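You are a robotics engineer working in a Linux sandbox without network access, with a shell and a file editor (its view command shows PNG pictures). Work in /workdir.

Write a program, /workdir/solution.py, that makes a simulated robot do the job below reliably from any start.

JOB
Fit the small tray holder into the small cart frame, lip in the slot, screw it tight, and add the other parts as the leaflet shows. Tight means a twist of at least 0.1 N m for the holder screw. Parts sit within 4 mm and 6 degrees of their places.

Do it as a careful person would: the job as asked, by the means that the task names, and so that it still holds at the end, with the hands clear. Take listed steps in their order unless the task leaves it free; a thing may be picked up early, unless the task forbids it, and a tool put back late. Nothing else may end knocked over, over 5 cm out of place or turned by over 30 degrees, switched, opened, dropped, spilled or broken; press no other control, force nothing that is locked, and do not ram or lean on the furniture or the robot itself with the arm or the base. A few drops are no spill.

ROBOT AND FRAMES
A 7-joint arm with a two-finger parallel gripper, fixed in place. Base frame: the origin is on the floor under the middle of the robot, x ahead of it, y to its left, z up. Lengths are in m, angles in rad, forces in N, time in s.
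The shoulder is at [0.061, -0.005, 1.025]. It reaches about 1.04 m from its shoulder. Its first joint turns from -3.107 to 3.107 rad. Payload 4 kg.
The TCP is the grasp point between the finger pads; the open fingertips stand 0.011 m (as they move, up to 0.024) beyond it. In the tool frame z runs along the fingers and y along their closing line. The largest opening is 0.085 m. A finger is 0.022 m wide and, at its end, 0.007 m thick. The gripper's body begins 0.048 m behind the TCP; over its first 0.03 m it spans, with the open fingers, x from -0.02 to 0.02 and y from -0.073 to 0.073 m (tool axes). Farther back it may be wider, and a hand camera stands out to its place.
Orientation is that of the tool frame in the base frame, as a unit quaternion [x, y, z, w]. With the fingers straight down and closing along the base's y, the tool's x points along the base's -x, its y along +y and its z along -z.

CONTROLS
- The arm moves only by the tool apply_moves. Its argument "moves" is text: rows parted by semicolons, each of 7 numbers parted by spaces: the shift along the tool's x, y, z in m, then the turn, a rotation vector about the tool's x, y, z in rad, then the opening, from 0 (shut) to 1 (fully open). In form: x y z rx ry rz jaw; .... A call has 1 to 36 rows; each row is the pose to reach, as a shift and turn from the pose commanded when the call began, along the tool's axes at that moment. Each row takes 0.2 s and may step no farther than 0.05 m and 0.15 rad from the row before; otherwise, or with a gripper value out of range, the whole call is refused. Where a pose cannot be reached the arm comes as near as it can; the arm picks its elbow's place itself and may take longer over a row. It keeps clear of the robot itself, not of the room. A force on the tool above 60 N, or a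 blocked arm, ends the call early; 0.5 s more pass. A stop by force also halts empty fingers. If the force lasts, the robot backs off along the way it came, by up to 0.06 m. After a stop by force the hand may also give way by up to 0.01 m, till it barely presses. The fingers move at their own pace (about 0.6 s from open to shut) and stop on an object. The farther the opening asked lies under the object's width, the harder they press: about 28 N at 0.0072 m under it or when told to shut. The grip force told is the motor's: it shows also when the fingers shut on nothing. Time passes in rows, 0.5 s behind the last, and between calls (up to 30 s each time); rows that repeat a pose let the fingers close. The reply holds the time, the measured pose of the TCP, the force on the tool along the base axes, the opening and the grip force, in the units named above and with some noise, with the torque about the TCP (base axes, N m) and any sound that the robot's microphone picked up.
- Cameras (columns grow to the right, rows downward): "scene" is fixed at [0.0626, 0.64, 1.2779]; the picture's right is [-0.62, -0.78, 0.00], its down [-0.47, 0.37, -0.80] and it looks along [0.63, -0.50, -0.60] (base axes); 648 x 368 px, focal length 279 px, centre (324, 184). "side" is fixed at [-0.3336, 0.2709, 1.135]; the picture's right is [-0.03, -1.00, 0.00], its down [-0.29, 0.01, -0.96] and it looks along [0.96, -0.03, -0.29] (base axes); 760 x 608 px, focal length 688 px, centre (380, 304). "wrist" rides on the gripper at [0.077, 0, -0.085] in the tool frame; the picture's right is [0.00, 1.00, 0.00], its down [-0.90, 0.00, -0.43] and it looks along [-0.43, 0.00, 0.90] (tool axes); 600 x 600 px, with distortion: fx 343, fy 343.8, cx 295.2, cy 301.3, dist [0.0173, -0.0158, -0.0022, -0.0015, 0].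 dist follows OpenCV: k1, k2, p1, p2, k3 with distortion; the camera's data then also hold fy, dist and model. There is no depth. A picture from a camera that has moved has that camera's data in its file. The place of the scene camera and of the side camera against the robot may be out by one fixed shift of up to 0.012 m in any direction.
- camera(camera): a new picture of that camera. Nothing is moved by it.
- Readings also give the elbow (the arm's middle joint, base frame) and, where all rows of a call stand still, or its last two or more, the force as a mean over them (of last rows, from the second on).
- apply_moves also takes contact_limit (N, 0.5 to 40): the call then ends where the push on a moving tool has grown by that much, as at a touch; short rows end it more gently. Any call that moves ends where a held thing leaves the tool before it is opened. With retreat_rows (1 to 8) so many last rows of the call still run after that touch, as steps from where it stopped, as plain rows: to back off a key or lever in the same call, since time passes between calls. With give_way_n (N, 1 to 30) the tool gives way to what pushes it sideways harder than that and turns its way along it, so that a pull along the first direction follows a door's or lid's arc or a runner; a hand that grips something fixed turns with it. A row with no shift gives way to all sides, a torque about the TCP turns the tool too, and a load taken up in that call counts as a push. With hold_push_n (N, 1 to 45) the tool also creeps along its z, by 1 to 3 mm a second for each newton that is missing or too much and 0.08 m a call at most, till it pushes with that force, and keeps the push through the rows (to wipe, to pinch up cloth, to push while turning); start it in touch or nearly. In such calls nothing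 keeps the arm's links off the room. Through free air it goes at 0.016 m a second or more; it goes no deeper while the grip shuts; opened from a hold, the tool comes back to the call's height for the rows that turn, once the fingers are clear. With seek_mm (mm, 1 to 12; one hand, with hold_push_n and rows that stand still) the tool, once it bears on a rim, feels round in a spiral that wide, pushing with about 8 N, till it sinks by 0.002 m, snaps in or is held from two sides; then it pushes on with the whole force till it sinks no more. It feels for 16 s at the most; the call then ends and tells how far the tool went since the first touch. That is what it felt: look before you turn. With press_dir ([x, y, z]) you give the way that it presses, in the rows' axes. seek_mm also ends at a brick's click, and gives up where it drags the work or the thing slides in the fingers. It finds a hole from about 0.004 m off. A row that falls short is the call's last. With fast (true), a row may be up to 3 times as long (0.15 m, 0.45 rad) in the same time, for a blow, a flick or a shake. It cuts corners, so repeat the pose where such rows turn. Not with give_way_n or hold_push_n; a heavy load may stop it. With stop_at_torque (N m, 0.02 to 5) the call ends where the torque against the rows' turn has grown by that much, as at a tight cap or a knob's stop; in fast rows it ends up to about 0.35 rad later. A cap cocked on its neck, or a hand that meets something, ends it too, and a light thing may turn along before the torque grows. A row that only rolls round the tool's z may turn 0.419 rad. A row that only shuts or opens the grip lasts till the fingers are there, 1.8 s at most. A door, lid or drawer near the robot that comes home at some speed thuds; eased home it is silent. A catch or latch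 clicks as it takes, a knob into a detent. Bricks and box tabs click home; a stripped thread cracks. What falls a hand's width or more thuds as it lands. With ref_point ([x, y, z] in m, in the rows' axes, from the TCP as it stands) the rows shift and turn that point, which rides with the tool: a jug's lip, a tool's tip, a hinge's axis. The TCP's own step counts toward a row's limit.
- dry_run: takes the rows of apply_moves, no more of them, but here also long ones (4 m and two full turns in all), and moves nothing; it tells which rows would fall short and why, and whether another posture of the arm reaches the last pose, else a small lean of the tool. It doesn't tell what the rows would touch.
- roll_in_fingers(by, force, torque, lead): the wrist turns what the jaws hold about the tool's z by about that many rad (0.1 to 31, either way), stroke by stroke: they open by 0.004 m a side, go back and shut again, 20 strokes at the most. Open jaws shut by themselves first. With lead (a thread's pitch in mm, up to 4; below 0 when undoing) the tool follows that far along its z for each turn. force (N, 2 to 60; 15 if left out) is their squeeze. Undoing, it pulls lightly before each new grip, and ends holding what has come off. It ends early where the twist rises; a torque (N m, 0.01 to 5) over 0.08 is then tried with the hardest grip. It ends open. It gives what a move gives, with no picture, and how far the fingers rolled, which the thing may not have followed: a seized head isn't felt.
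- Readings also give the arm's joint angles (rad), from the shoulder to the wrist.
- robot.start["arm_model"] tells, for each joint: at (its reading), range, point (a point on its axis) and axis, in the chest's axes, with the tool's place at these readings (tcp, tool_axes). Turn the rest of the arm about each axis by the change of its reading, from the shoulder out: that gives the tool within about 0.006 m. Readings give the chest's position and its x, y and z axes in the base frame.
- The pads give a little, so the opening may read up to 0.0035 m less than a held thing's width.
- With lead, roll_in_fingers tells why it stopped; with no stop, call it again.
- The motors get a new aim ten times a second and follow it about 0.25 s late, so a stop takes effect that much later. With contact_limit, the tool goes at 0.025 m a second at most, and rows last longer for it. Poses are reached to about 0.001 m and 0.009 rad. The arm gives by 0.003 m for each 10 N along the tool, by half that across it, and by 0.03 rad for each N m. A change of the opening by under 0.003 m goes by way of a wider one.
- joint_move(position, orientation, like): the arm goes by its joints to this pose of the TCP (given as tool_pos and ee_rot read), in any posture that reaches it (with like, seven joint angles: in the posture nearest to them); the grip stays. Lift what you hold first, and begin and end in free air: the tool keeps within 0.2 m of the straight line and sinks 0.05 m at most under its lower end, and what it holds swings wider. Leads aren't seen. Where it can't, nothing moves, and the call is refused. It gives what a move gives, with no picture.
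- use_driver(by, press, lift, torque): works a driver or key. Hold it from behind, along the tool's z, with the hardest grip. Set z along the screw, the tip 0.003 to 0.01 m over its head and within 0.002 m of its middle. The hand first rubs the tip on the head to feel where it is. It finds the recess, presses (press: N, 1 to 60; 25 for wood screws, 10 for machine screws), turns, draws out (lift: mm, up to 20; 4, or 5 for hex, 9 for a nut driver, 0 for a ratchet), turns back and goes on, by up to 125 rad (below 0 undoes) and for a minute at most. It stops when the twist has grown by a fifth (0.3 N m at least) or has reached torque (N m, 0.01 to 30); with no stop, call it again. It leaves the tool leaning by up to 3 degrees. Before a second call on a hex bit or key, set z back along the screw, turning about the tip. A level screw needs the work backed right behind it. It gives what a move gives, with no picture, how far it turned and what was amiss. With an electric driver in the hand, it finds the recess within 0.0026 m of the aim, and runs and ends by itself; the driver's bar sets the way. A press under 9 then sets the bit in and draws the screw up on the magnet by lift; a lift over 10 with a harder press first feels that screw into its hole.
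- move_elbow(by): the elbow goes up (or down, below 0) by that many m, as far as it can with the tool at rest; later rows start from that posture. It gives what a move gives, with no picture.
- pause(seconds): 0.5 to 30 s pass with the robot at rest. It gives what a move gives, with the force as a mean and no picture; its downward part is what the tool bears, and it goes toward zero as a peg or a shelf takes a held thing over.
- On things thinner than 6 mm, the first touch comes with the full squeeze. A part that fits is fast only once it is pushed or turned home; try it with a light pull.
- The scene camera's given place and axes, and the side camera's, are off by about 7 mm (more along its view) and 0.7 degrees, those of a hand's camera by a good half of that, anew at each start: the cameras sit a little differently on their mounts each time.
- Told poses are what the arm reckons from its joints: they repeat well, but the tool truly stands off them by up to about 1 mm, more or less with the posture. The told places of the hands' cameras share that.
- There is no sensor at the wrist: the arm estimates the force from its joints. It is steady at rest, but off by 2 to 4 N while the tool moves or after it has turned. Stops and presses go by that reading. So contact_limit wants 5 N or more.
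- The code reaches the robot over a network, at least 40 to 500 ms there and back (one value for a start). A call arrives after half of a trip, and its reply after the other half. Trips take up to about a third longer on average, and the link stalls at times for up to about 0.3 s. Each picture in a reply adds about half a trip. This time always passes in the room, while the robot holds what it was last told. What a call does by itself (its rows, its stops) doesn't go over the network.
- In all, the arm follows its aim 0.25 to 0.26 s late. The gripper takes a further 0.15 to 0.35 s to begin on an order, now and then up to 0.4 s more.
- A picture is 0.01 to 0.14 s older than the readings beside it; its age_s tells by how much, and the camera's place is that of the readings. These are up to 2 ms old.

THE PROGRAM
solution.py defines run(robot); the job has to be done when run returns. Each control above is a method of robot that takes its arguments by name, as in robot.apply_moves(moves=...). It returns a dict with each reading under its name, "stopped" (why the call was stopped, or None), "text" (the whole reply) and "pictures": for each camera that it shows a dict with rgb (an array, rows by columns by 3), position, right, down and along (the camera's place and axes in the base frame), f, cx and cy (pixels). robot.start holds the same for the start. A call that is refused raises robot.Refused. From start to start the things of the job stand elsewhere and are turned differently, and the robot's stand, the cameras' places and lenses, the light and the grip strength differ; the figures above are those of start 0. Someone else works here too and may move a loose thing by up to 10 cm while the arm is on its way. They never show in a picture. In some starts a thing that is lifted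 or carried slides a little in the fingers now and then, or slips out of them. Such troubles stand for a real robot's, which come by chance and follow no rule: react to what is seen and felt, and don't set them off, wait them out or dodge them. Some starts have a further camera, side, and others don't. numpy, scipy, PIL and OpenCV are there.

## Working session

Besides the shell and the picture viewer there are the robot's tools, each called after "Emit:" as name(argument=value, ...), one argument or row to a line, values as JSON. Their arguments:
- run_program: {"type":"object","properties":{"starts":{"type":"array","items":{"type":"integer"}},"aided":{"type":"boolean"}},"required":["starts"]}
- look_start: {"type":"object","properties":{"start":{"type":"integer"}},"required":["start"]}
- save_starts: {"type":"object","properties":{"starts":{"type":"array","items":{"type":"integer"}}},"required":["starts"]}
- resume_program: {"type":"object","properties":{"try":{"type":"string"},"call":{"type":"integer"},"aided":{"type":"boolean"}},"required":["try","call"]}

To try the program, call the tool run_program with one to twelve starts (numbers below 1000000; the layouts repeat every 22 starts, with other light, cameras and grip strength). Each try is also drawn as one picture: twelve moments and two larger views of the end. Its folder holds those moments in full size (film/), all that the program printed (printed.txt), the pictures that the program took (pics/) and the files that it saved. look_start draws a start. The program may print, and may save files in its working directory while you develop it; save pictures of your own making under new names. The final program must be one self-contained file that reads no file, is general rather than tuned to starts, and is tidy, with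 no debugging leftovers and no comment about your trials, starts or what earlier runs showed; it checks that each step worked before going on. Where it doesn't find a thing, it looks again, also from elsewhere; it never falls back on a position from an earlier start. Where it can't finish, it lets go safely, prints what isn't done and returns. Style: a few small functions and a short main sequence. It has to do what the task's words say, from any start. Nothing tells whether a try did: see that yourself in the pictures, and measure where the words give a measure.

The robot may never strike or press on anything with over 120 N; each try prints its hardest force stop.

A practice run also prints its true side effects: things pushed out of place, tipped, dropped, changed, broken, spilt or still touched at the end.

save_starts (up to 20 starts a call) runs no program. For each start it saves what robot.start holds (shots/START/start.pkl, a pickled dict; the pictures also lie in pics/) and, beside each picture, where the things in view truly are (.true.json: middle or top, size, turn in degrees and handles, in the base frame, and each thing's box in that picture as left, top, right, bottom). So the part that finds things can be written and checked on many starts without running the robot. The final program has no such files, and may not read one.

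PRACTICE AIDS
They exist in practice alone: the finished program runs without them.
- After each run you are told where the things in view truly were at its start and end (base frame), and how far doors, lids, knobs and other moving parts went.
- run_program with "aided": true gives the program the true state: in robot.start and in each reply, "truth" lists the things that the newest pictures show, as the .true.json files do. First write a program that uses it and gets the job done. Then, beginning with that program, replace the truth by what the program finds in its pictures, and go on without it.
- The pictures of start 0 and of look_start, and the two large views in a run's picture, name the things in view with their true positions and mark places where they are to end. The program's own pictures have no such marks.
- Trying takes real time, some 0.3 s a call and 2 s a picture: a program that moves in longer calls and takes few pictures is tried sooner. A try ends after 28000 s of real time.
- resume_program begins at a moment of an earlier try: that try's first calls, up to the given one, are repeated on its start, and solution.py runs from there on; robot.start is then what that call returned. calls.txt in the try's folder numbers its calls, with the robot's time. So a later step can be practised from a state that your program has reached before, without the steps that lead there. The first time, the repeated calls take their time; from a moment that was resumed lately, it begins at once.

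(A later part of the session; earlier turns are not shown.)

```bash
cd /workdir; cat dev/p8_main.py dev/dbg.py dev/build.py dev/f.sh dev/log.sh dev/sub.py
```

```text
def steps(w):
    return [
        ("find the parts", w.take_stock),
        ("clear the frame", w.clear_frame),
        ("fit the holder", lambda: w.attempt(w.put, w.holder, w.frame, mm(z=47))),
        ("put in the first screw", lambda: w.attempt(w.start_screw, w.screws[0], SCREW_HOLES[0])),
        ("put in the second screw", lambda: w.attempt(w.start_screw, w.screws[1], SCREW_HOLES[1])),
        ("tighten the screws", lambda: w.attempt(w.drive_screws, w.driver)),
        ("put the screwdriver back", lambda: w.attempt(w.put_back, w.driver)),
        ("hang in the cup", lambda: w.attempt(w.put, w.cup, w.holder, mm(z=-26.8))),
        ("lay in the foil insert", lambda: w.attempt(w.put, w.foil, w.holder, mm(z=-25.3))),
        ("lay on the drip tray", lambda: w.attempt(w.put, w.tray, w.holder, mm(z=18.9))),
        ("put in the strainer", lambda: w.attempt(w.put, w.strainer, w.tray, mm(z=-5))),
        ("push in the hose clip", lambda: w.attempt(w.put, w.clip, w.frame, CLIP_HOLE))]


def run(robot):
    worker = Worker(robot)
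    todo = steps(worker)
    try:
        while todo:
            todo[0][1]()
            del todo[0]
    except (Fault, robot.Refused) as trouble:
        print(f"Stopped: {trouble}. Not done: {', '.join(name for name, _ in todo)}.")
    worker.withdraw()


# ---- dev only
import pickle,time,traceback,sys,os
np.set_printoptions(suppress=True,precision=1,linewidth=200)
W=None; LAST={}
def P6(T): return np.r_[T[:3,3]*1000,turn_of(T)/DEG]
def FP(T):
    U=inv(W.frame.pose)@T; return '%s y%.0f t%.1f'%((U[:3,3]*1000).round(1),np.arctan2(U[1,0],U[0,0])/DEG if abs(U[2,2])>.5 else np.arctan2(U[1,2],U[0,2])/DEG,np.arccos(min(1,abs(U[2,2])))/DEG)
class Spy:
    def __init__(s,r): s.r=r; s.n=0; s.start=r.start; s.Refused=r.Refused
    def __getattr__(s,k):
        def f(**kw):
            try: o=getattr(s.r,k)(**kw)
            except s.Refused as e: print('  @%d REFUSED'%s.n,k,e); FAULTS.append('@%d refused %s'%(s.n,k)); raise
            s.n+=1; LAST.update(o); LAST['n']=s.n
            if k in('roll_in_fingers','use_driver','move_elbow') or o.get('stopped') or 'seek_mm' in kw or any('sound' in q or 'heard' in q for q in o):
                print('    @%d'%s.n,k,(apply(inv(W.frame.pose),o['tool_pos'])*1000).round(1) if 'tool_pos' in o and W.frame.pose is not None else '',o.get('ft_force'),o.get('grip_width'),{q:(v[:150 if k!='apply_moves' or q!='stopped' else 60] if isinstance(v,str) else v) for q,v in o.items() if v is not None and 'in row' not in q and q not in ('text','truth','pictures','elbow','chest axes','chest position','joint angles','ee_rot',"joints allow a turn about the tool's z of",'tool_pos','ft_force','wrist_torque','grip_width','gripper_force','mean force','stops so far','clock')})
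            return o
        return f
def truth(th):
    key={'first screw':'r screw','second screw':'r screw','screwdriver':'driver'}.get(th.name,th.name)
    c=apply(th.pose,th.shape.middle); L=[t for t in LAST.get('truth',[]) if key in t['name']]
    if not L: return ''
    t=min(L,key=lambda t:norm(t['centre']-c)); return 'TRUE d%s t%d'%(((t['centre']-c)@W.frame.pose[:3,:3]*1000).round(1),t['tilt'])
_fit=fit
def fit(*a,**k):
    r=_fit(*a,**k); LAST.setdefault('shares',[]).append(r); return r
def wrap_(cls,name,after=None,before=None):
    f=getattr(cls,name)
    def g(s,*a,**k):
        b=before(s,*a,**k) if before else None
        try: r=None; r=f(s,*a,**k); return r
        finally:
            if after: after(s,b,r,*a,**k)
    setattr(cls,name,g)
wrap_(Bench,'confirm',lambda s,b,r,th,*a,**k:print('   @%d confirm'%LAST['n'],th.name,'%.2f'%LAST['shares'][-1][1],'moved',P6(inv(b)@LAST['shares'][-1][0]),FP(th.pose),truth(th)),lambda s,th,*a,**k:th.pose)
def _h(s,b,r,*a,**k):
    th,g=b; print('   @%d hold'%LAST['n'],th.name,'w%.1f'%s.arm.width,['%.2f'%q[1] for q in LAST['shares']],P6(g.tool@inv(s.grip.tool)),truth(th))
def _hb(s,*a,**k): LAST['shares']=[]; return s.held,s.grip
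wrap_(Worker,'check_hold',_h,_hb)
wrap_(Worker,'pick',lambda s,b,r,*a,**k:print('   w %.1f f %.1f'%(s.arm.width,LAST['gripper_force'])),lambda s,th,g,*a,**k:print('  @%d pick'%LAST.get('n',0),th.name,FP(th.pose),'roll/lean',(polar(th.pose@g.tool)[3:]/DEG).round(),'w',g.width))
wrap_(Worker,'approach',lambda s,b,r,*a,**k:print('  @%d over'%LAST['n'],FP(r[0]),'roll/lean',(polar(r[0]@s.grip.tool)[3:]/DEG).round()) if r else 0)
wrap_(Worker,'release',None,lambda s,goal,*a,**k:print('   release at',FP(s.arm.at@inv(s.grip.tool))))
wrap_(Bench,'seek',lambda s,b,r,th:print('  @%d SEEK'%LAST['n'],th.name,FP(th.pose) if th.pose is not None else None))
def _stop(s,th):
    if len(FAULTS)>=MAXF: raise RuntimeError('dev stop')
wrap_(Bench,'seek',None,_stop)
wrap_(Bench,'take_stock',lambda s,b,r:print(' F',P6(s.frame.pose),'M',P6(s.arm.mount)) if s.frame.pose is not None else 0)
CASES=[]
def case(kind,s,th): CASES.append(dict(kind=kind,n=LAST['n'],name=th.name,mount=s.arm.mount.copy(),at=s.arm.at,width=s.arm.width,poses=[t.pose for t in s.things],truth=LAST.get('truth'),tool=s.grip.tool if s.grip else None))
wrap_(Bench,'confirm',None,lambda s,th,*a,**k:(case('confirm',s,th),CASES[-1].update(n=LAST['n']+1)))
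wrap_(Worker,'line_up',lambda s,b,r,goal,base,h:print('   base %.2f'%LAST['shares'][-1][1],P6(inv(goal)@r)[:2]) if base and r is not None else 0)
wrap_(Worker,'check_hold',None,lambda s,*a,**k:(case('hold',s,s.held),CASES[-1].update(n=LAST['n']+1)))
_m=matches
def matches(th,*a):
    R=sorted(_m(th,*a),key=lambda m:-m[1]**2*m[2])
    if W.frame.pose is not None:
        alt=[r for r in R if norm((r[0]-R[0][0])[:3,3])>.02]; print('   match',th.name,FP(R[0][0]),'%.2f/%.2f'%R[0][1:],'alt %.2f/%.2f'%alt[0][1:] if alt else '')
    return R
_F=Fault.__init__
FAULTS=[]
def _fi(s,*a): _F(s,*a); print('  @%d FAULT'%LAST.get('n',0),*a); FAULTS.append('@%d %s'%(LAST.get('n',0),str(a[0])[:60]))
Fault.__init__=_fi
_steps=steps; _run=run
def steps(w):
    global W; W=w; L=_steps(w)
    if STATE:
        st=pickle.loads(STATE); w.arm.mount[:]=st['mount']; w.arm.opening=min(85,w.arm.width); w.robot.n=st['n']
        for t,d in zip(w.things,st['things']): t.__dict__.update(d)
        w.__dict__.update(st['extra'])
        L=L[[n for n,_ in L].index(st['step']):]
    def mk(n,f):
        def g():
            print('== %s @%d t=%.0f cpu=%.0f'%(n,w.robot.n,LAST.get('clock',0),time.process_time()))
            pickle.dump(dict(step=n,n=w.robot.n,mount=w.arm.mount,things=[{k:v for k,v in t.__dict__.items() if k in('pose','seated','home')} for t in w.things],extra={}),open('state_%03d.pkl'%w.robot.n,'wb'))
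            f()
        return g
    return [(n,mk(n,f)) for n,f in L if not any(k in n for k in SKIP)]
def run(robot):
    import contextlib
    with open('log.txt','w') as f, contextlib.redirect_stdout(f): run2(robot)
    print('END calls',LAST['n'],FAULTS)
def run2(robot):
    if 'tool_pos' not in robot.start: robot.start.update(robot.pause(seconds=.5))
    try: _run(Spy(robot))
    except Exception: print('\n'.join(l for l in traceback.format_exc().splitlines() if '^' not in l and ' in g' not in l and 'r=None' not in l)[-350:]); FAULTS.append('CRASH')
    pickle.dump(CASES,open('cases.pkl','wb')); print('END calls',LAST['n'],'cpu %.0f'%time.process_time(),FAULTS)
import sys,glob
a=dict(x.split('=') for x in sys.argv[1:])
s=''.join(open(f).read() for f in sorted(glob.glob('/workdir/dev/p[0-9]_*.py')))
if not a.get('final'):
    s+='\nMAXF=%s'%a.get('maxf',4)+'\nSTATE=%r\nSKIP=%r\n'%(open(a['state'],'rb').read() if 'state' in a else None,a['skip'].split(',') if 'skip' in a else [])+open('/workdir/dev/dbg.py').read()
    if 'extra' in a: s+=open(a['extra']).read()
open('/workdir/solution.py','w').write(s); compile(s,'s','exec')
# context of faults: f.sh RUN_start [before] [after]
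cat /workdir/runs/$1/log.txt | grep -v "move_elbow" | grep -B${2:-3} -A${3:-2} FAULT | sed 's/  */ /g; s/\[ /[/g; s/-0\.\([] ]\)/0\1/g; s/\.\([] ]\)/\1/g' | cut -c1-${4:-190}
cat /workdir/runs/$1/log.txt | sed -n "/$2/,/${3:-END}/p" | sed 's/  */ /g; s/\[ /[/g; s/-0\.\([] ]\)/0\1/g; s/\.\([] ]\)/\1/g' | cut -c1-${4:-400}
def sub(f,a,b):
    f='/workdir/dev/'+f if '/' not in f else f
    import glob; f=glob.glob(f+'*')[0]
    s=open(f).read(); assert s.count(a)>=1,(f,a); open(f,'w').write(s.replace(a,b))
def cut(f,a,z,b):
    import glob; f=glob.glob('/workdir/dev/'+f+'*')[0]
    s=open(f).read(); i=s.index(a); j=s.index(z,i) if z else len(s); open(f,'w').write(s[:i]+b+s[j:])
```

```bash
cd /workdir; cat dev/dv.py dev/mock.py dev/mk2.sh dev/crops.py; ls runs | tail -12; ls runs/046_start4 | head -20; nproc
```

```text
import sys,glob,json,pickle,time; sys.path.insert(0,'/workdir/dev')
from util import load,save,gam
from mont import mont
for _f in sorted(glob.glob('/workdir/dev/p[0-9]*_*.py')): exec(compile(open(_f).read(),_f,'exec'))
np.set_printoptions(suppress=True,precision=2,linewidth=170)
def P6(T): return np.r_[T[:3,3]*1000,turn_of(T)/DEG]
def overlay(v,items,crop=None,s=2,g=0.7,others=()):
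    im=cv2.resize(gam(v.rgb,g)[:,:,::-1],None,fx=s,fy=s,interpolation=cv2.INTER_CUBIC); allp=[]
    for sh,T in items:
        i=sh.outline(apply(inv(T),v.camera[:3,3])); P=apply(T,sh.points[i]); P=P[v.sees(P,others)]
        for u in (v.project(P)+.5)*s-.5: cv2.circle(im,(int(u[0]*8),int(u[1]*8)),7,(0,255,0),-1,cv2.LINE_AA,3); allp.append(u)
    if crop:
        c=(np.min(allp,0)+np.max(allp,0))/2 if allp else (300*s,200*s); im=cv2.getRectSubPix(im,crop,(float(int(c[0]))+.5,float(int(c[1]))+.5))
    return im
def edge_report(sh,T,views,minn=12,others=()):
    G={}
    for v in views:
        pts,ac,fo,st=v.edges(sh,T,3,others); px=v.project(apply(T,pts)); miss=((fo-px)*ac).sum(1)
        push=np.stack([((v.project(apply(T,pts+e*1e-5))-px)*ac).sum(1)/1e-2 for e in np.eye(3)],1)
        for p,a,m,s in zip(pts,push,miss,st):
            t=sh.tangents[norm(sh.points-p).argmin()]
            if abs(t).max()<0.9999 or s<0.04: continue
            k=tuple('*' if abs(t[i])>.5 else '%.1f'%(p[i]*1000) for i in range(3)); G.setdefault(k,[]).append(np.r_[a,m])
    for k in sorted(G):
        A=np.array(G[k])
        if len(A)<minn: continue
        w=np.ones(len(A))
        for _ in range(6):
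            H=(A[:,:3].T*w)@A[:,:3]+np.eye(3)*0.01*len(A); x=np.linalg.solve(H,(A[:,:3].T*w)@A[:,3]); w=1/(1+((A[:,3]-A[:,:3]@x)/.5)**2)
        print('   %-22s n=%d'%(','.join(k),len(A)),x.round(1),end='\n')
from truth import *
from types import SimpleNamespace as NS
CAM=np.array([[0,-.903,-.43,.077],[1,0,0,0],[0,-.43,.903,-.085],[0,0,0,1]])
def vload(f,M,w=85):
    v=View(load(f),M); v.tool=v.told@inv(CAM); v.blockers=hand(v.tool,w)[:1]; return v
def wpics(run): return sorted(glob.glob('/workdir/runs/%s/pics/*wrist.png'%run),key=lambda f:int(f.split('/')[-1].split('_')[0]))
def cases(run):
    run=glob.glob('/workdir/runs/'+run)[0]
    cams=[int(l.split()[0]) for l in open(run+'/calls.txt') if l.split()[-1]=='camera'][::-1]; P=wpics(run.split('/')[-1])[::-1]; C=catalogue(); out=[]
    for c in pickle.load(open(glob.glob(run+'/**/cases.pkl',recursive=True)[0],'rb')):
        c=NS(**c)
        if c.n not in cams: continue
        c.file=P[cams.index(c.n)]; c.run=run.split('/')[-1]; i=[t.name for t in C].index(c.name); c.thing=C[i]; c.shape=C[i].shape
        c.T=c.poses[i] if c.kind=='confirm' else c.at@inv(c.tool); c.F=c.poses[0]
        c.others=[(t.shape,T) for t,T in zip(C,c.poses) if T is not None and t is not C[i]]+[(SURROUNDS,c.F)]
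        c.view=lambda c=c: View(load(c.file),c.mount.copy(),hand(c.at,c.width)[:1]); out.append(c)
    return out
def tile(ims,cols,f='/tmp/m.png'):
    while len(ims)%cols: ims.append(ims[0]*0)
    cv2.imwrite(f,np.vstack([np.hstack(ims[i:i+cols]) for i in range(0,len(ims),cols)]))
def lab(im,t): im=np.ascontiguousarray(im); cv2.putText(im,t,(3,14),0,.5,(0,255,255),1); return im
def pics(run,ns,M,w=85):
    run=glob.glob('/workdir/runs/'+run)[0].split('/')[-1]
    cams=[int(l.split()[0]) for l in open('/workdir/runs/%s/calls.txt'%run) if l.split()[-1]=='camera'][::-1]; P=wpics(run)[::-1]
    return [vload(P[cams.index(n)],M,w) for n in ns if n in cams]
def state(run,k=1): return pickle.load(open(sorted(glob.glob('/workdir/runs/%s/state_*.pkl'%run))[k],'rb'))
def world(run,k=-1):
    c=pickle.load(open('/workdir/runs/%s/cases.pkl'%run,'rb'))[k]; C=catalogue()
    for t,T in zip(C,c['poses']): t.pose=T
    return C
def oth(C,t): return [(u.shape,u.pose) for u in C if u is not t and u.pose is not None]+[(SURROUNDS,C[0].pose)]
def hits(bodies,path,C,t,m=1.5): return [u.name[-6:] for u in C if u is not t and u.pose is not None and collides(bodies,path,[(u.shape,u.pose)],m)]
# kinematic mock: python dev/mock.py [v] [seed=N] layouts...   (runs the built solution.py with perfect perception)
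import sys,os,io,contextlib; sys.path.insert(0,'/workdir/dev'); os.makedirs('/tmp/mock',exist_ok=True); os.chdir('/workdir')
_a=open('/workdir/dev/offplan.py').read().split("if __name__")[0]; exec(_a); _P6=P6
exec(compile(open('/workdir/solution.py').read(),'solution.py','exec')); os.chdir('/tmp/mock')
class Fake:
    class Refused(Exception): pass
    def __init__(s): s.T=pose((.48,-.1,1.08))@facing(0); s.w=85; s.obj=None; s.t=0; s.bad=[]; s.start=s.rep()
    def rep(s,**k): return dict(tool_pos=s.T[:3,3].copy(),ee_rot=Rotation.from_matrix(s.T[:3,:3]).as_quat(),grip_width=s.w*MM,gripper_force=0,clock=s.t,**{'joint angles':[0]*6+[polar(s.T)[3]]},**k)
    def apply_moves(s,moves,**k):
        R=np.array([r.split() for r in moves.split(';')],float); assert len(R)<=36; P=[s.T]+[s.T@pose(r[:3],r[3:6]) for r in R]
        for A,B in zip(P,P[1:]): assert close(A,B,50,.15/DEG),'row too long'
        if not reachable(P[-1]) and P[-1][2,3]<1.06: s.bad.append('reach@%d'%LAST.get('n',0))
        if W.frame.pose is not None and collides(hand(np.eye(4),s.w),[mm(z=4)@T for T in P],W.others(W.held or s.th),-.5) and len(R)!=9: s.bad.append('hit@%d'%LAST.get('n',0))
        s.T=P[-1]; s.w=R[-1,6]*85; s.t+=.2*len(R)+.7
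        if s.w<1 or abs(s.w-72)<.01: s.w=s.obj
        return s.rep(**({'heard':'snap'} if len(R)==9 and W.held is W.clip else {}))
    def camera(s,camera):
        C=s.T@CAM; return s.rep(pictures={'wrist':dict(rgb=np.zeros((600,600,3),np.uint8),right=C[:3,0],down=C[:3,1],along=C[:3,2],position=C[:3,3],f=343,cx=300,cy=300)})
    def roll_in_fingers(s,**k): return s.rep(stopped='twist')
    use_driver=roll_in_fingers
    def pause(s,**k): return s.rep()
def fit(shape,T,*a,**k): LAST.setdefault('shares',[]).append((T,.9)); return T,.9
_pick=Worker.pick
def pick(s,th,g,*a): R.obj=18 if g.width==31 else g.width; R.th=th; return _pick(s,th,g,*a)
Worker.pick=pick
def seek(s,th):
    if th.pose[2,2]>.8 and not th.seated: th.pose=pose((*th.pose[:2,3],BENCH_Z))@deg(z=np.arctan2(th.pose[1,0],th.pose[0,0])/DEG)
    elif -.55<th.pose[2,2]<-.45: th.pose=pose((*th.middle()[:2],BENCH_Z))@deg(z=np.arctan2(th.pose[1,2],th.pose[0,2])/DEG)@[*th.rests,*th.falls][1]
Bench.seek=seek
def shake(C,rng,fall):
    for t in rng.permutation(C[3:])[:3]:
        for _ in range(99):
            a=rng.uniform(0,6.3); T=pose(rng.uniform(.04,.1)*np.array([np.cos(a),np.sin(a),0]))@t.pose
            if fall: T=pose((*apply(T,t.shape.middle)[:2],BENCH_Z))@deg(z=rng.uniform(0,360))@[*t.rests,*t.falls][rng.integers(len(t.rests)+len(t.falls))]
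            if not collides([(t.shape,np.eye(4))],[T,mm(z=1)@T],oth(C,t),5): t.pose=T; break
A=dict(x.split('=') for x in sys.argv[1:] if '=' in x)
for s in [int(x) for x in sys.argv[1:] if x.isdigit()]:
    os.chdir('/workdir'); F,C=scene(s); os.chdir('/tmp/mock'); R=Fake(); R.th=None; FAULTS.clear(); t0=time.time()
    if C[7].pose is None: C[7].pose=F@mm(-450,30)@deg(z=-70)@C[7].rests[0]
    for k,t in enumerate(C):
        if t.pose is None: t.pose=F@mm(-160,200)
    if 'seed' in A: shake(C,np.random.default_rng(int(A['seed'])*100+s),'fall' in sys.argv)
    def stock(w):
        for t,u in zip(w.things,C): t.pose=u.pose
    Bench.take_stock=stock; o=io.StringIO()
    with contextlib.redirect_stdout(o): run2(R)
    o=o.getvalue(); open('/tmp/mock/log%d'%s,'w').write(o); st=[l[:60] for l in o.splitlines() if l.startswith('Stopped')]
    bad=[t for t in C if st and t.name in st[0].split('.')[0]]
    print(s,'%.0fs'%(time.time()-t0),st or 'ok',FAULTS[:1] or '',R.bad[:4] or '',*[FP(t.pose) for t in bad],o[-500:] if 'CRASH' in FAULTS else '',flush=True)
export OMP_NUM_THREADS=1 OPENBLAS_NUM_THREADS=1; cd /workdir
python dev/mock.py $1 $2 $(seq 0 2 21) > /tmp/o1 2>&1 & python dev/mock.py $1 $2 $(seq 1 2 21) > /tmp/o2 2>&1; wait; cat /tmp/o1 /tmp/o2 | grep -v "^[0-9]* [0-9]*s ok *$" | cut -c1-220 | head -${3:-14}
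import sys,cv2,numpy as np,glob
sys.path.insert(0,'/workdir/dev')
from util import gam
# run x0 y0 x1 y1 scale cols calls...
run=glob.glob('/workdir/runs/'+sys.argv[1])[0]; x0,y0,x1,y1=map(int,sys.argv[2:6]); s=float(sys.argv[6]); c=int(sys.argv[7]); T=[]
cams=[int(l.split()[0]) for l in open(run+'/calls.txt') if l.split()[-1]=='camera']; P=sorted(glob.glob(run+'/pics/*_wrist.png'),key=lambda f:int(f.split('/')[-1].split('_')[0]))[::-1]; cams=cams[::-1]
for n in sys.argv[8:]:
    im=cv2.resize(gam(cv2.imread(P[cams.index(int(n))]),.7)[y0:y1,x0:x1],None,fx=s,fy=s,interpolation=cv2.INTER_CUBIC if s>1 else cv2.INTER_AREA); cv2.putText(im,n,(4,18),0,.6,(0,255,0),2); T.append(im)
while len(T)%c: T.append(T[0]*0)
cv2.imwrite('/tmp/m.png',np.vstack([np.hstack(T[i:i+c]) for i in range(0,len(T),c)]))
045_start2
045_start4
045_start8
045_start9
046_start11
046_start12
046_start15
046_start19
046_start2
046_start4
046_start8
046_start9
calls.txt
cases.pkl
film
film.png
log.txt
pics
printed.txt
solution.py
state_000.pkl
state_039.pkl
2
```

```bash
cd /workdir; for s in 4 11 15 19; do echo "#### $s"; sh dev/f.sh 046_start$s 5 4 | head -40; done
```

```text
#### 4
 match second screw [-132 165.3 0 ] y-1 t0.0 0.92/0.41 alt 0.44/0.15
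 F [629.2 -206.2 740 0 0 -90 ] M [1.3 2.6 -3.4 -0.1 0.2 0.2]
== clear the frame @39 t=79 cpu=24
 @39 pick hose clip [15.1 -52.2 0 ] y148 t0.0 roll/lean [25 0 0] w 31
 @42 confirm hose clip 0.00 moved [0.4 -3.9 0 0 0 0.2] [15.1 -52.2 0 ] y148 t0.0 TRUE d[56.7 72.1 -3.2] t90
 @42 FAULT the hose clip is not where it was
 w 40.3 f 0.1
 match hose clip [76.5 36.9 13.7] y-109 t90.0 0.90/0.62 alt 0.76/0.61
 @50 SEEK hose clip [76.5 36.9 13.7] y-109 t90.0
 @50 FAULT the hand cannot get at the hose clip
 match hose clip [76.6 36.7 13.7] y-109 t90.0 0.89/0.62 alt 0.72/0.62
 @57 SEEK hose clip [76.6 36.7 13.7] y-109 t90.0
 @57 FAULT the hand cannot get at the hose clip
 match hose clip [76.4 37 13.7] y-109 t90.0 0.90/0.62 alt 0.72/0.62
 @64 SEEK hose clip [76.4 37 13.7] y-109 t90.0
 @64 FAULT the hand cannot get at the hose clip
, line 1135, in clear_frame
 self.attempt(self.set_aside, min(inside, key=ease_of_grip) if inside[1:] else inside[0])
 File "solution.py", line 1125, in attempt
 self.seek(thing)
 b=before(s,*a,**k) if before else None
 File "solution.py", line 1258, in _stop
 if len(FAULTS)>=MAXF: raise RuntimeError('dev stop')
RuntimeError: dev stop
END calls 64 cpu 88 ['@42 the hose clip is not where it was', '@50 the hand cannot get at the hose clip', '@57 the hand cannot get at the hose clip', '@64 the hand cannot get at the hose cli
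#### 11
== put in the second screw @129 t=452 cpu=29
 @129 pick second screw [-347.5 101.2 4 ] y30 t0.0 roll/lean [-11 0 0] w 10.6
 @134 confirm second screw 0.91 moved [-0.1 -0.2 0 0 0 0.5] [-347.5 101 4 ] y30 t0.0 TRUE d[-0.2 -0.1 0 ] t0
 w 10.4 f 32.1
 @139 apply_moves [-348.6 101.6 143.5] [-0.6, 0.8, 0.2] 0.0 {'stopped': 'stopped in row 7: the held thing left the tool; the commande'}
 @139 FAULT stopped in row 7: the held thing left the tool; the commanded pose is now the measured one
 @140 FAULT the second screw left the fingers
 @140 hold second screw w0.0 ['0.00', '0.31', '0.23', '0.00'] [0 0 0 0 0 0] TRUE d[3 -2.8 -97.3] t13
 match second screw [-658.6 -214.9 2.7] y-158 t82.0 1.00/0.28 alt 1.00/0.28
 @149 SEEK second screw [-658.6 -214.9 2.7] y-158 t82.0
 @149 pick second screw [-658.6 -214.9 2.7] y-158 t82.0 roll/lean [48 0 0] w 10.6
 @154 confirm second screw 0.02 moved [0.1 -5.6 0.8 -0.5 0 0.1] [-658.6 -214.9 2.7] y-158 t82.0 TRUE d[322.9 318 10.8] t13
 @154 FAULT the second screw is not where it was
 w 21.6 f 0.2
 match second screw [-598.4 277.5 0 ] y-0 t0.0 0.59/0.18 alt 0.49/0.18
 match second screw [-256.4 349.9 2.7] y-21 t82.0 0.68/0.35 alt 0.57/0.37
 @170 SEEK second screw [-256.4 349.9 2.7] y-21 t82.0
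 @170 FAULT the hand cannot get at the second screw
, line 1188, in <lambda>
 ("put in the second screw", lambda: w.attempt(w.start_screw, w.screws[1], SCREW_HOLES[1])),
 File "solution.py", line 1125, in attempt
 self.seek(thing)
 b=before(s,*a,**k) if before else None
 File "solution.py", line 1258, in _stop
 if len(FAULTS)>=MAXF: raise RuntimeError('dev stop')
RuntimeError: dev stop
END calls 170 cpu 74 ['@139 stopped in row 7: the held thing left the tool; the commande', '@140 the second screw left the fingers', '@154 the second screw is not where it was', '@170 the ha
#### 15
 @44 confirm hose clip 0.98 moved [-0.1 -0.3 0 0 0 -0.1] [-53.5 36.1 0 ] y91 t0.0 TRUE d[0.2 -0.1 -0.2] t0
 w 18.0 f 31.8
 @51 hold hose clip w18.0 ['0.83', '0.83', '0.79', '0.70'] [0.6 1.2 -1.9 2.4 -0.5 -0.4] TRUE d[-0.5 1.6 2.5] t0
 @51 over [-257.3 100 5.4] y-180 t0.0 roll/lean [-5 0 2]
 @52 apply_moves [-257.2 100.2 117.7] [1.0, -0.6, 0.7] 0.0 {'stopped': 'stopped in row 12: the held thing left the tool; the command'}
 @54 FAULT the hose clip left the fingers
 @54 hold hose clip w0.0 ['0.45', '0.80', '0.57', '0.28'] [3.4 0 -15.1 1.9 -2.3 4.7] TRUE d[0.4 2.7 -5.3] t90
 match hose clip [-589.9 -234.7 13.7] y166 t90.0 0.35/0.05 alt 0.30/0.05
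 match hose clip [-589.9 -234.7 13.7] y166 t90.0 0.35/0.05 alt 0.30/0.05
 match hose clip [-261.2 114.4 0 ] y-175 t0.0 0.66/0.09 alt 0.38/0.09
--
 match hose clip [197.9 284.2 13.7] y-127 t90.0 0.74/0.07 alt 0.77/0.06
 match hose clip [-267.6 121.6 34.5] y-114 t0.0 0.42/0.14 alt 0.65/0.05
 match hose clip [-267.6 121.6 34.5] y-114 t0.0 0.42/0.14 alt 0.65/0.05
 match hose clip [-267.6 121.6 34.5] y-114 t0.0 0.42/0.14 alt 0.65/0.05
 match hose clip [-267.6 121.6 34.5] y-114 t0.0 0.42/0.14 alt 0.65/0.05
 @156 FAULT the hose clip is not to be seen
 @156 SEEK hose clip [-260.4 99.3 16.1] y-176 t3.4
Stopped: the hose clip is not to be seen Not done: clear the frame, fit the holder, put in the first screw, put in the second screw, tighten the screws, put the screwdriver back, hang in the
END calls 157 cpu 141 ['@54 the hose clip left the fingers', '@156 the hose clip is not to be seen']
#### 19
 base 0.87 [0.7 0 ]
 release at [106.3 -1.1 0.3] y150 t0.1
 @219 confirm screwdriver 0.72 moved [-0.8 0 0 0.4 -1.3 -1.3] [106.7 -0.9 0 ] y149 t1.3 TRUE d[3.6 -1.7 -0.1] t89
== put the screwdriver back @220 t=839 cpu=33
 @220 pick screwdriver [106.7 -0.9 0 ] y149 t1.3 roll/lean [-85 0 -56] w 33
 @226 FAULT a pose is out of reach
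 w 50.1 f 0.2
 match screwdriver [557 -333 4.7] y95 t86.7 0.40/0.38 alt 0.29/0.38
 match screwdriver [493.1 -243.3 4.7] y7 t86.7 0.33/0.36 alt 0.28/0.37
 match screwdriver [556.2 -333.9 4.7] y93 t86.7 0.24/0.42 alt 0.23/0.42
--
 match screwdriver [590.8 -139 4.7] y-91 t86.7 0.22/0.42 alt 0.21/0.47
 match screwdriver [590.8 -139 4.7] y-91 t86.7 0.22/0.42 alt 0.21/0.47
 match screwdriver [590.8 -139 4.7] y-91 t86.7 0.22/0.42 alt 0.21/0.47
 match screwdriver [590.8 -139 4.7] y-91 t86.7 0.22/0.42 alt 0.21/0.47
 match screwdriver [590.8 -139 4.7] y-91 t86.7 0.22/0.42 alt 0.21/0.47
 @339 FAULT the screwdriver is not to be seen
 @339 SEEK screwdriver [106.7 -0.9 0 ] y149 t1.3
Stopped: the screwdriver is not to be seen Not done: put the screwdriver back, hang in the cup, lay in the foil insert, lay on the drip tray, put in the strainer, push in the hose clip.
END calls 340 cpu 64 ['@226 a pose is out of reach', '@339 the screwdriver is not to be seen']
```

```bash
cd /workdir; grep -n "" runs/046_start19/calls.txt | sed -n 219,240p | cut -c1-150; tail -30 runs/046_start19/printed.txt | cut -c1-300; python dev/crops.py 046_start19 0 0 600 600 0.7 3 $(awk '$NF=="camera" && $1>215 && $1<250 {print $1}' runs/046_start19/calls.txt | head -6)
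```

```text
219:219 838.0 s camera
220:220 839.3 s apply_moves
221:221 841.3 s apply_moves
222:222 844.1 s apply_moves
223:223 846.4 s apply_moves
224:224 847.2 s apply_moves
225:225 848.0 s apply_moves
226:226 848.9 s apply_moves
227:227 851.9 s apply_moves
228:228 852.0 s camera
229:229 856.4 s apply_moves
230:230 856.5 s camera
231:231 860.9 s apply_moves
232:232 862.7 s move_elbow
233:233 862.8 s camera
234:234 870.5 s apply_moves
235:235 872.3 s apply_moves
236:236 872.4 s camera
237:237 876.8 s apply_moves
238:238 876.9 s camera
239:239 881.3 s apply_moves
240:240 881.4 s camera
END calls 340 ['@226 a pose is out of reach', '@339 the screwdriver is not to be seen']
```

View /tmp/m.png

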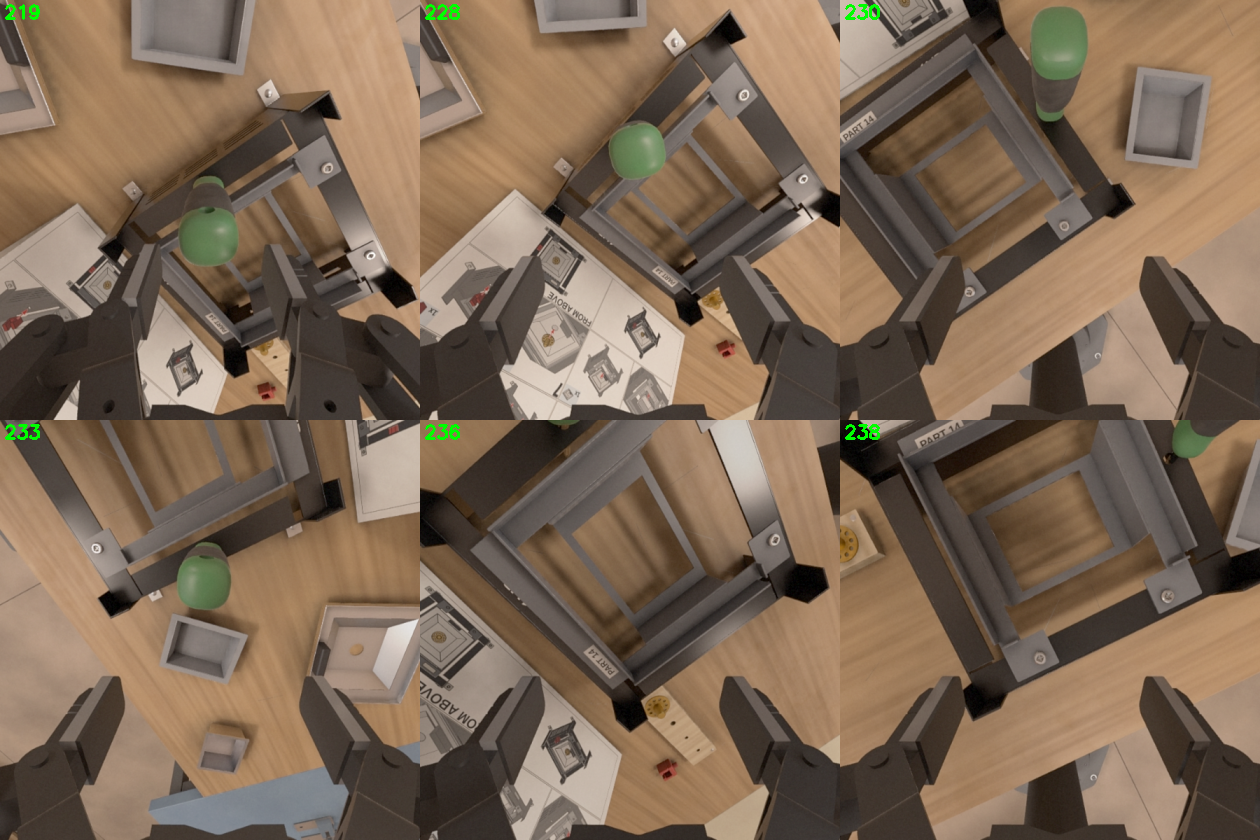

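```bash
cd /workdir; for f in runs/*/log.txt runs/*/printed.txt; do if grep -q "left the tool" $f; then echo "## $f"; grep -E "pick |left the tool" $f | grep -B1 "left the tool" | grep -v FAULT | sed 's/  */ /g' | cut -c1-120 | head -4; fi; done 2>/dev/null | head -70; ls -d runs/0[34]*/log.txt | wc -l
```

```text
## runs/044_start6/log.txt
 @170 pick screwdriver [-399.4 52.2 4.7] y-114 t86.7 roll/lean [-64. 0. 60.] w 33
 @180 apply_moves [-461.5 -100.9 303.8] [0.7, 0.2, 1.2] 0.0 {'stopped': 'stopped in row 7: the held thing left the tool;
END calls 274 cpu 57 ['@180 stopped in row 7: the held thing left the tool; the commande', '@181 the screwdriver left th
## runs/046_start11/log.txt
 @129 pick second screw [-347.5 101.2 4. ] y30 t0.0 roll/lean [-11. -0. -0.] w 10.6
 @139 apply_moves [-348.6 101.6 143.5] [-0.6, 0.8, 0.2] 0.0 {'stopped': 'stopped in row 7: the held thing left the tool;
 @149 pick second screw [-658.6 -214.9 2.7] y-158 t82.0 roll/lean [48. -0. 0.] w 10.6
END calls 170 cpu 74 ['@139 stopped in row 7: the held thing left the tool; the commande', '@140 the second screw left t
## runs/046_start15/log.txt
 @41 pick hose clip [-53.8 36.2 -0. ] y91 t0.0 roll/lean [-73. -0. 0.] w 17.4
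 @52 apply_moves [-257.2 100.2 117.7] [1.0, -0.6, 0.7] 0.0 {'stopped': 'stopped in row 12: the held thing left the tool;
## runs/007_start10/printed.txt
go [0.4893 0.3415 0.84 ] err [ -1.4 -1. -14.5] 0.002 stopped in row 4: the held thing left the tool; the commanded pose 
## runs/009_start10/printed.txt
go err [-5.4 19. -0.2] pos [-19. 73.8 209.8] F [0.9, 1.1, 0.1] [-0.16, -0.22, 0.01] w 0.0 20.7 {'stopped': 'stopped in r
## runs/018_start10/printed.txt
<run_path>.Fault: stopped in row 8: the held thing left the tool; the commanded pose is now the measured one
## runs/019_start10/printed.txt
touch pos [-149.6 -10.8 199.8] F [0.0, 0.1, 0.1] [-0.03, -0.07, 0.01] w 0.0 20.1 {'stopped': 'stopped in row 1: the held
## runs/025_start14/printed.txt
cup wall 0 stop None stopped in row 3: the held thing left the tool; the commanded pose is now the measured one w 8.8 0.
tray wall stop None stopped in row 5: the held thing left the tool; the commanded pose is now the measured one w 1.8 0.0
## runs/029_start14/printed.txt
 @82 pick first screw [-105.2 175.7 0. ] y-0 t0.0 roll/lean [ 1. -0. 0.] w 10.6
 @92 apply_moves [-98.1 116. 162.9] [1.5, -0.1, -2.8] 0.0 {'stopped': 'stopped in row 3: the held thing left the tool; t
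<run_path>.Fault: stopped in row 3: the held thing left the tool; the commanded pose is now the measured one
END calls 92 cpu 19 ['@92 stopped in row 3: the held thing left the tool; the commande', 'CRASH']
## runs/044_start6/printed.txt
END calls 274 ['@180 stopped in row 7: the held thing left the tool; the commande', '@181 the screwdriver left the finge
## runs/046_start11/printed.txt
END calls 170 ['@139 stopped in row 7: the held thing left the tool; the commande', '@140 the second screw left the fing
36
```

```bash
cd /workdir; for f in runs/0[34]*/log.txt; do echo -n "$(echo $f | cut -d/ -f2) picks=$(grep -c ' pick ' $f) "; grep -m1 FAULT $f | cut -c1-90 | tr -d '\n'; echo; done | head -60
```

```text
042_start0 picks=15   @335 FAULT the foil insert does not sit as it should
042_start10 picks=4   @107 FAULT the first screw is not where it was
042_start14 picks=0   @132 FAULT the tray holder is not to be seen
042_start19 picks=13   @311 FAULT the foil insert does not sit as it should
042_start2 picks=11   @162 FAULT the second screw is not where it was
042_start21 picks=14   @315 FAULT the grease cup does not sit as it should
043_start0 picks=8 
043_start12 picks=8   @142 FAULT the foil insert does not sit as it should
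043_start14 picks=2   @45 FAULT the strainer is not where it was
043_start19 picks=5   @102 FAULT the foil insert is not where it was
043_start21 picks=5   @61 FAULT the tray holder is not where it was
043_start8 picks=2   @82 FAULT the hand cannot get at the grease cup
044_start1 picks=9   @217 FAULT the screwdriver does not sit as it should
044_start2 picks=12   @93 FAULT the tray holder is not where it was
044_start3 picks=12   @226 FAULT the screwdriver does not sit as it should
044_start4 picks=1   @57 FAULT the hose clip does not sit as it should
044_start5 picks=10   @217 FAULT the screwdriver does not sit as it should
044_start6 picks=8   @180 FAULT stopped in row 7: the held thing left the tool; the commanded pose is now the
044_start7 picks=11   @63 FAULT the fingers missed the strainer
044_start8 picks=10   @231 FAULT the screwdriver does not sit as it should
045_start11 picks=1 
045_start12 picks=1 
045_start15 picks=1 
045_start19 picks=1 
045_start2 picks=1 
045_start4 picks=1 
045_start8 picks=1 
045_start9 picks=1 
046_start11 picks=7   @139 FAULT stopped in row 7: the held thing left the tool; the commanded pose is now the
046_start12 picks=19   @285 FAULT the grease cup is not where it was
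046_start15 picks=1   @54 FAULT the hose clip left the fingers
046_start19 picks=10   @226 FAULT a pose is out of reach
046_start2 picks=15   @334 FAULT the foil insert does not sit as it should
046_start4 picks=1   @42 FAULT the hose clip is not where it was
046_start8 picks=19   @427 FAULT the hose clip does not go down into its place
046_start9 picks=16   @86 FAULT the tray holder is not where it was
```

```bash
cd /workdir; for r in 042_start10 042_start2 043_start14 044_start7 044_start4 044_start6; do echo "## $r"; sh dev/f.sh $r 1 5 150 | head -9; done; for r in 044_start6 046_start11 046_start15 029_start14; do echo $r; done; grep -E "^(17[0-9]|18[01]) " runs/044_start6/calls.txt | tr '\n' ';'; echo;  grep -E "^(13[4-9]) " runs/046_start11/calls.txt | tr '\n' ';'; echo;  grep -E "^(4[4-9]|5[0-3]) " runs/046_start15/calls.txt | tr '\n' ';'; echo;  grep -E "^(8[5-9]|9[0-3]) " runs/029_start14/calls.txt | tr '\n' ';'
```

```text
## 042_start10
 @107 confirm first screw 0.45 moved [-1.4 -1.9 0 0 0 -0.1] [-55.8 -97.4 74.9] y30 t0.2 TRUE d[0.6 7.3 5.1] t80
 @107 FAULT the first screw is not where it was
 w 21.6 f 0.1
 @116 FAULT a pose is out of reach
 @116 SEEK first screw [-55.8 -97.4 74.9] y30 t0.2
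 @128 FAULT a pose is out of reach
 @128 SEEK first screw [-55.8 -97.4 74.9] y30 t0.2
 @141 FAULT a pose is out of reach
 @141 SEEK first screw [-55.8 -97.4 74.9] y30 t0.2
## 042_start2
 @162 confirm second screw 0.00 moved [0 0 0 0 0 0] [-147.2 39.1 0 ] y2 t0.0 TRUE d[-0.4 0.1 0 ] t0
 @162 FAULT the second screw is not where it was
 w 21.8 f 0.1
 match second screw [-147.4 39.4 0 ] y1 t0.0 0.91/0.43 alt 0.92/0.14
 @170 SEEK second screw [-147.4 39.4 0 ] y1 t0.0
 @170 pick second screw [-147.4 39.4 0 ] y1 t0.0 roll/lean [-77 0 0] w 10.6
 @174 confirm second screw 0.00 moved [0 0 0 0 0 0] [-147.4 39.4 0 ] y1 t0.0 TRUE d[-0.2 -0.2 0 ] t0
 @174 FAULT the second screw is not where it was
 w 22.6 f 0.1
## 043_start14
 @45 confirm strainer 0.04 moved [5.2 -3.5 0 0 0 0.4] [-70.8 -20.5 0 ] y3 t0.0 TRUE d[52.8 -23.2 0 ] t0
 @45 FAULT the strainer is not where it was
 w 27.3 f 0.1
 match strainer [-18 -43.6 0 ] y-1 t0.0 0.79/0.53 
 @54 SEEK strainer [-18 -43.6 0 ] y-1 t0.0
 @54 pick strainer [-18 -43.6 0 ] y-1 t0.0 roll/lean [4 0 0] w 14
 @57 confirm strainer 0.93 moved [0.1 -0.3 0 0 0 2 ] [-17.9 -43.8 0 ] y1 t0.0 TRUE d[-0.1 0 0 ] t0
--
 @64 apply_moves [-206.8 99.5 164.7] [-2.4, 0.1, -0.7] 0.0 {'heard': 'thud'}
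## 044_start7
 @60 confirm strainer 0.91 moved [0.4 -0.9 0 0 0 -0.1] [58.2 -36.3 0 ] y5 t0.0 TRUE d[1.1 0.8 0 ] t0
 @63 FAULT the fingers missed the strainer
 w 0.0 f 20.4
 match strainer [44.5 -85 0 ] y4 t0.0 0.96/0.49 alt 0.68/0.37
 @71 SEEK strainer [44.5 -85 0 ] y4 t0.0
 @71 pick strainer [44.5 -85 0 ] y4 t0.0 roll/lean [-106 0 40] w 14
 @76 confirm strainer 0.95 moved [-0.4 -0.1 0 0 0 1.5] [44 -85.1 0 ] y5 t0.0 TRUE d[1.3 -0.4 0 ] t0
--
 @239 confirm screwdriver 0.55 moved [2.4 4.8 0 0 0 -9.5] [103.1 4.5 0 ] y50 t0.0 TRUE d[0.8 -4.9 -0.1] t85
## 044_start4
 @56 confirm hose clip 0.45 moved [4.6 1.9 0 0 0 10.4] [-257.3 100 5.4] y150 t0.0 TRUE d[0 -0.3 -0.6] t0
 @57 FAULT the hose clip does not sit as it should
 match hose clip [231.1 127 8.7] y9 t90.0 0.57/0.01 alt 0.38/0.02
 match hose clip [230.9 146.4 8.7] y-3 t90.0 0.47/0.01 alt 0.35/0.02
 match hose clip [230.9 146.4 8.7] y-3 t90.0 0.47/0.01 alt 0.34/0.01
 match hose clip [230.9 146.4 8.7] y-3 t90.0 0.47/0.01 alt 0.34/0.01
 match hose clip [230.9 146.4 8.7] y-3 t90.0 0.47/0.01 alt 0.34/0.01
--
 match hose clip [-272.3 117.3 0 ] y89 t0.0 0.48/0.08 alt 0.46/0.08
## 044_start6
 @180 apply_moves [-461.5 -100.9 303.8] [0.7, 0.2, 1.2] 0.0 {'stopped': 'stopped in row 7: the held thing left the tool; the commande', 'heard': 'thud
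 @180 FAULT stopped in row 7: the held thing left the tool; the commanded pose is now the measured one
 @181 FAULT the screwdriver left the fingers
 @181 hold screwdriver w0.0 ['0.11', '0.11', '0.06', '0.09'] [-0.5 0.3 -1.9 0.3 0.2 -0.1] USED [0 0 0 0 0 0] TRUE d[-110.8 120.3 -275.6] t0
 match screwdriver [-449.1 90.3 4.7] y-168 t86.7 0.38/0.14 alt 0.30/0.14
 match screwdriver [-449.1 90.3 4.7] y-168 t86.7 0.38/0.14 alt 0.30/0.14
 match screwdriver [-424.2 99.1 4.7] y-169 t86.7 0.43/0.19 alt 0.27/0.19
 match screwdriver [-421.8 100.7 4.7] y-168 t86.7 0.41/0.22 alt 0.26/0.23
--
044_start6
046_start11
046_start15
029_start14
170 697.2 s apply_moves;171 700.4 s apply_moves;172 702.3 s move_elbow;173 707.2 s apply_moves;174 707.4 s camera;175 708.6 s apply_moves;176 712.8 s apply_moves;177 714.6 s apply_moves;178 719.3 s apply_moves;179 720.6 s apply_moves;180 722.6 s apply_moves;181 722.9 s camera;
134 464.7 s camera;135 466.2 s apply_moves;136 470.2 s apply_moves;137 471.7 s apply_moves;138 473.7 s apply_moves;139 475.9 s apply_moves;
44 100.3 s camera;45 101.6 s apply_moves;46 105.4 s apply_moves;47 106.9 s apply_moves;48 109.0 s apply_moves;49 111.3 s apply_moves;50 115.5 s apply_moves;51 115.6 s camera;52 118.8 s apply_moves;53 121.3 s apply_moves;
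85 166.9 s camera;86 168.0 s apply_moves;87 172.1 s apply_moves;88 173.3 s apply_moves;89 173.5 s camera;90 175.7 s apply_moves;91 178.0 s apply_moves;92 179.3 s apply_moves;
```

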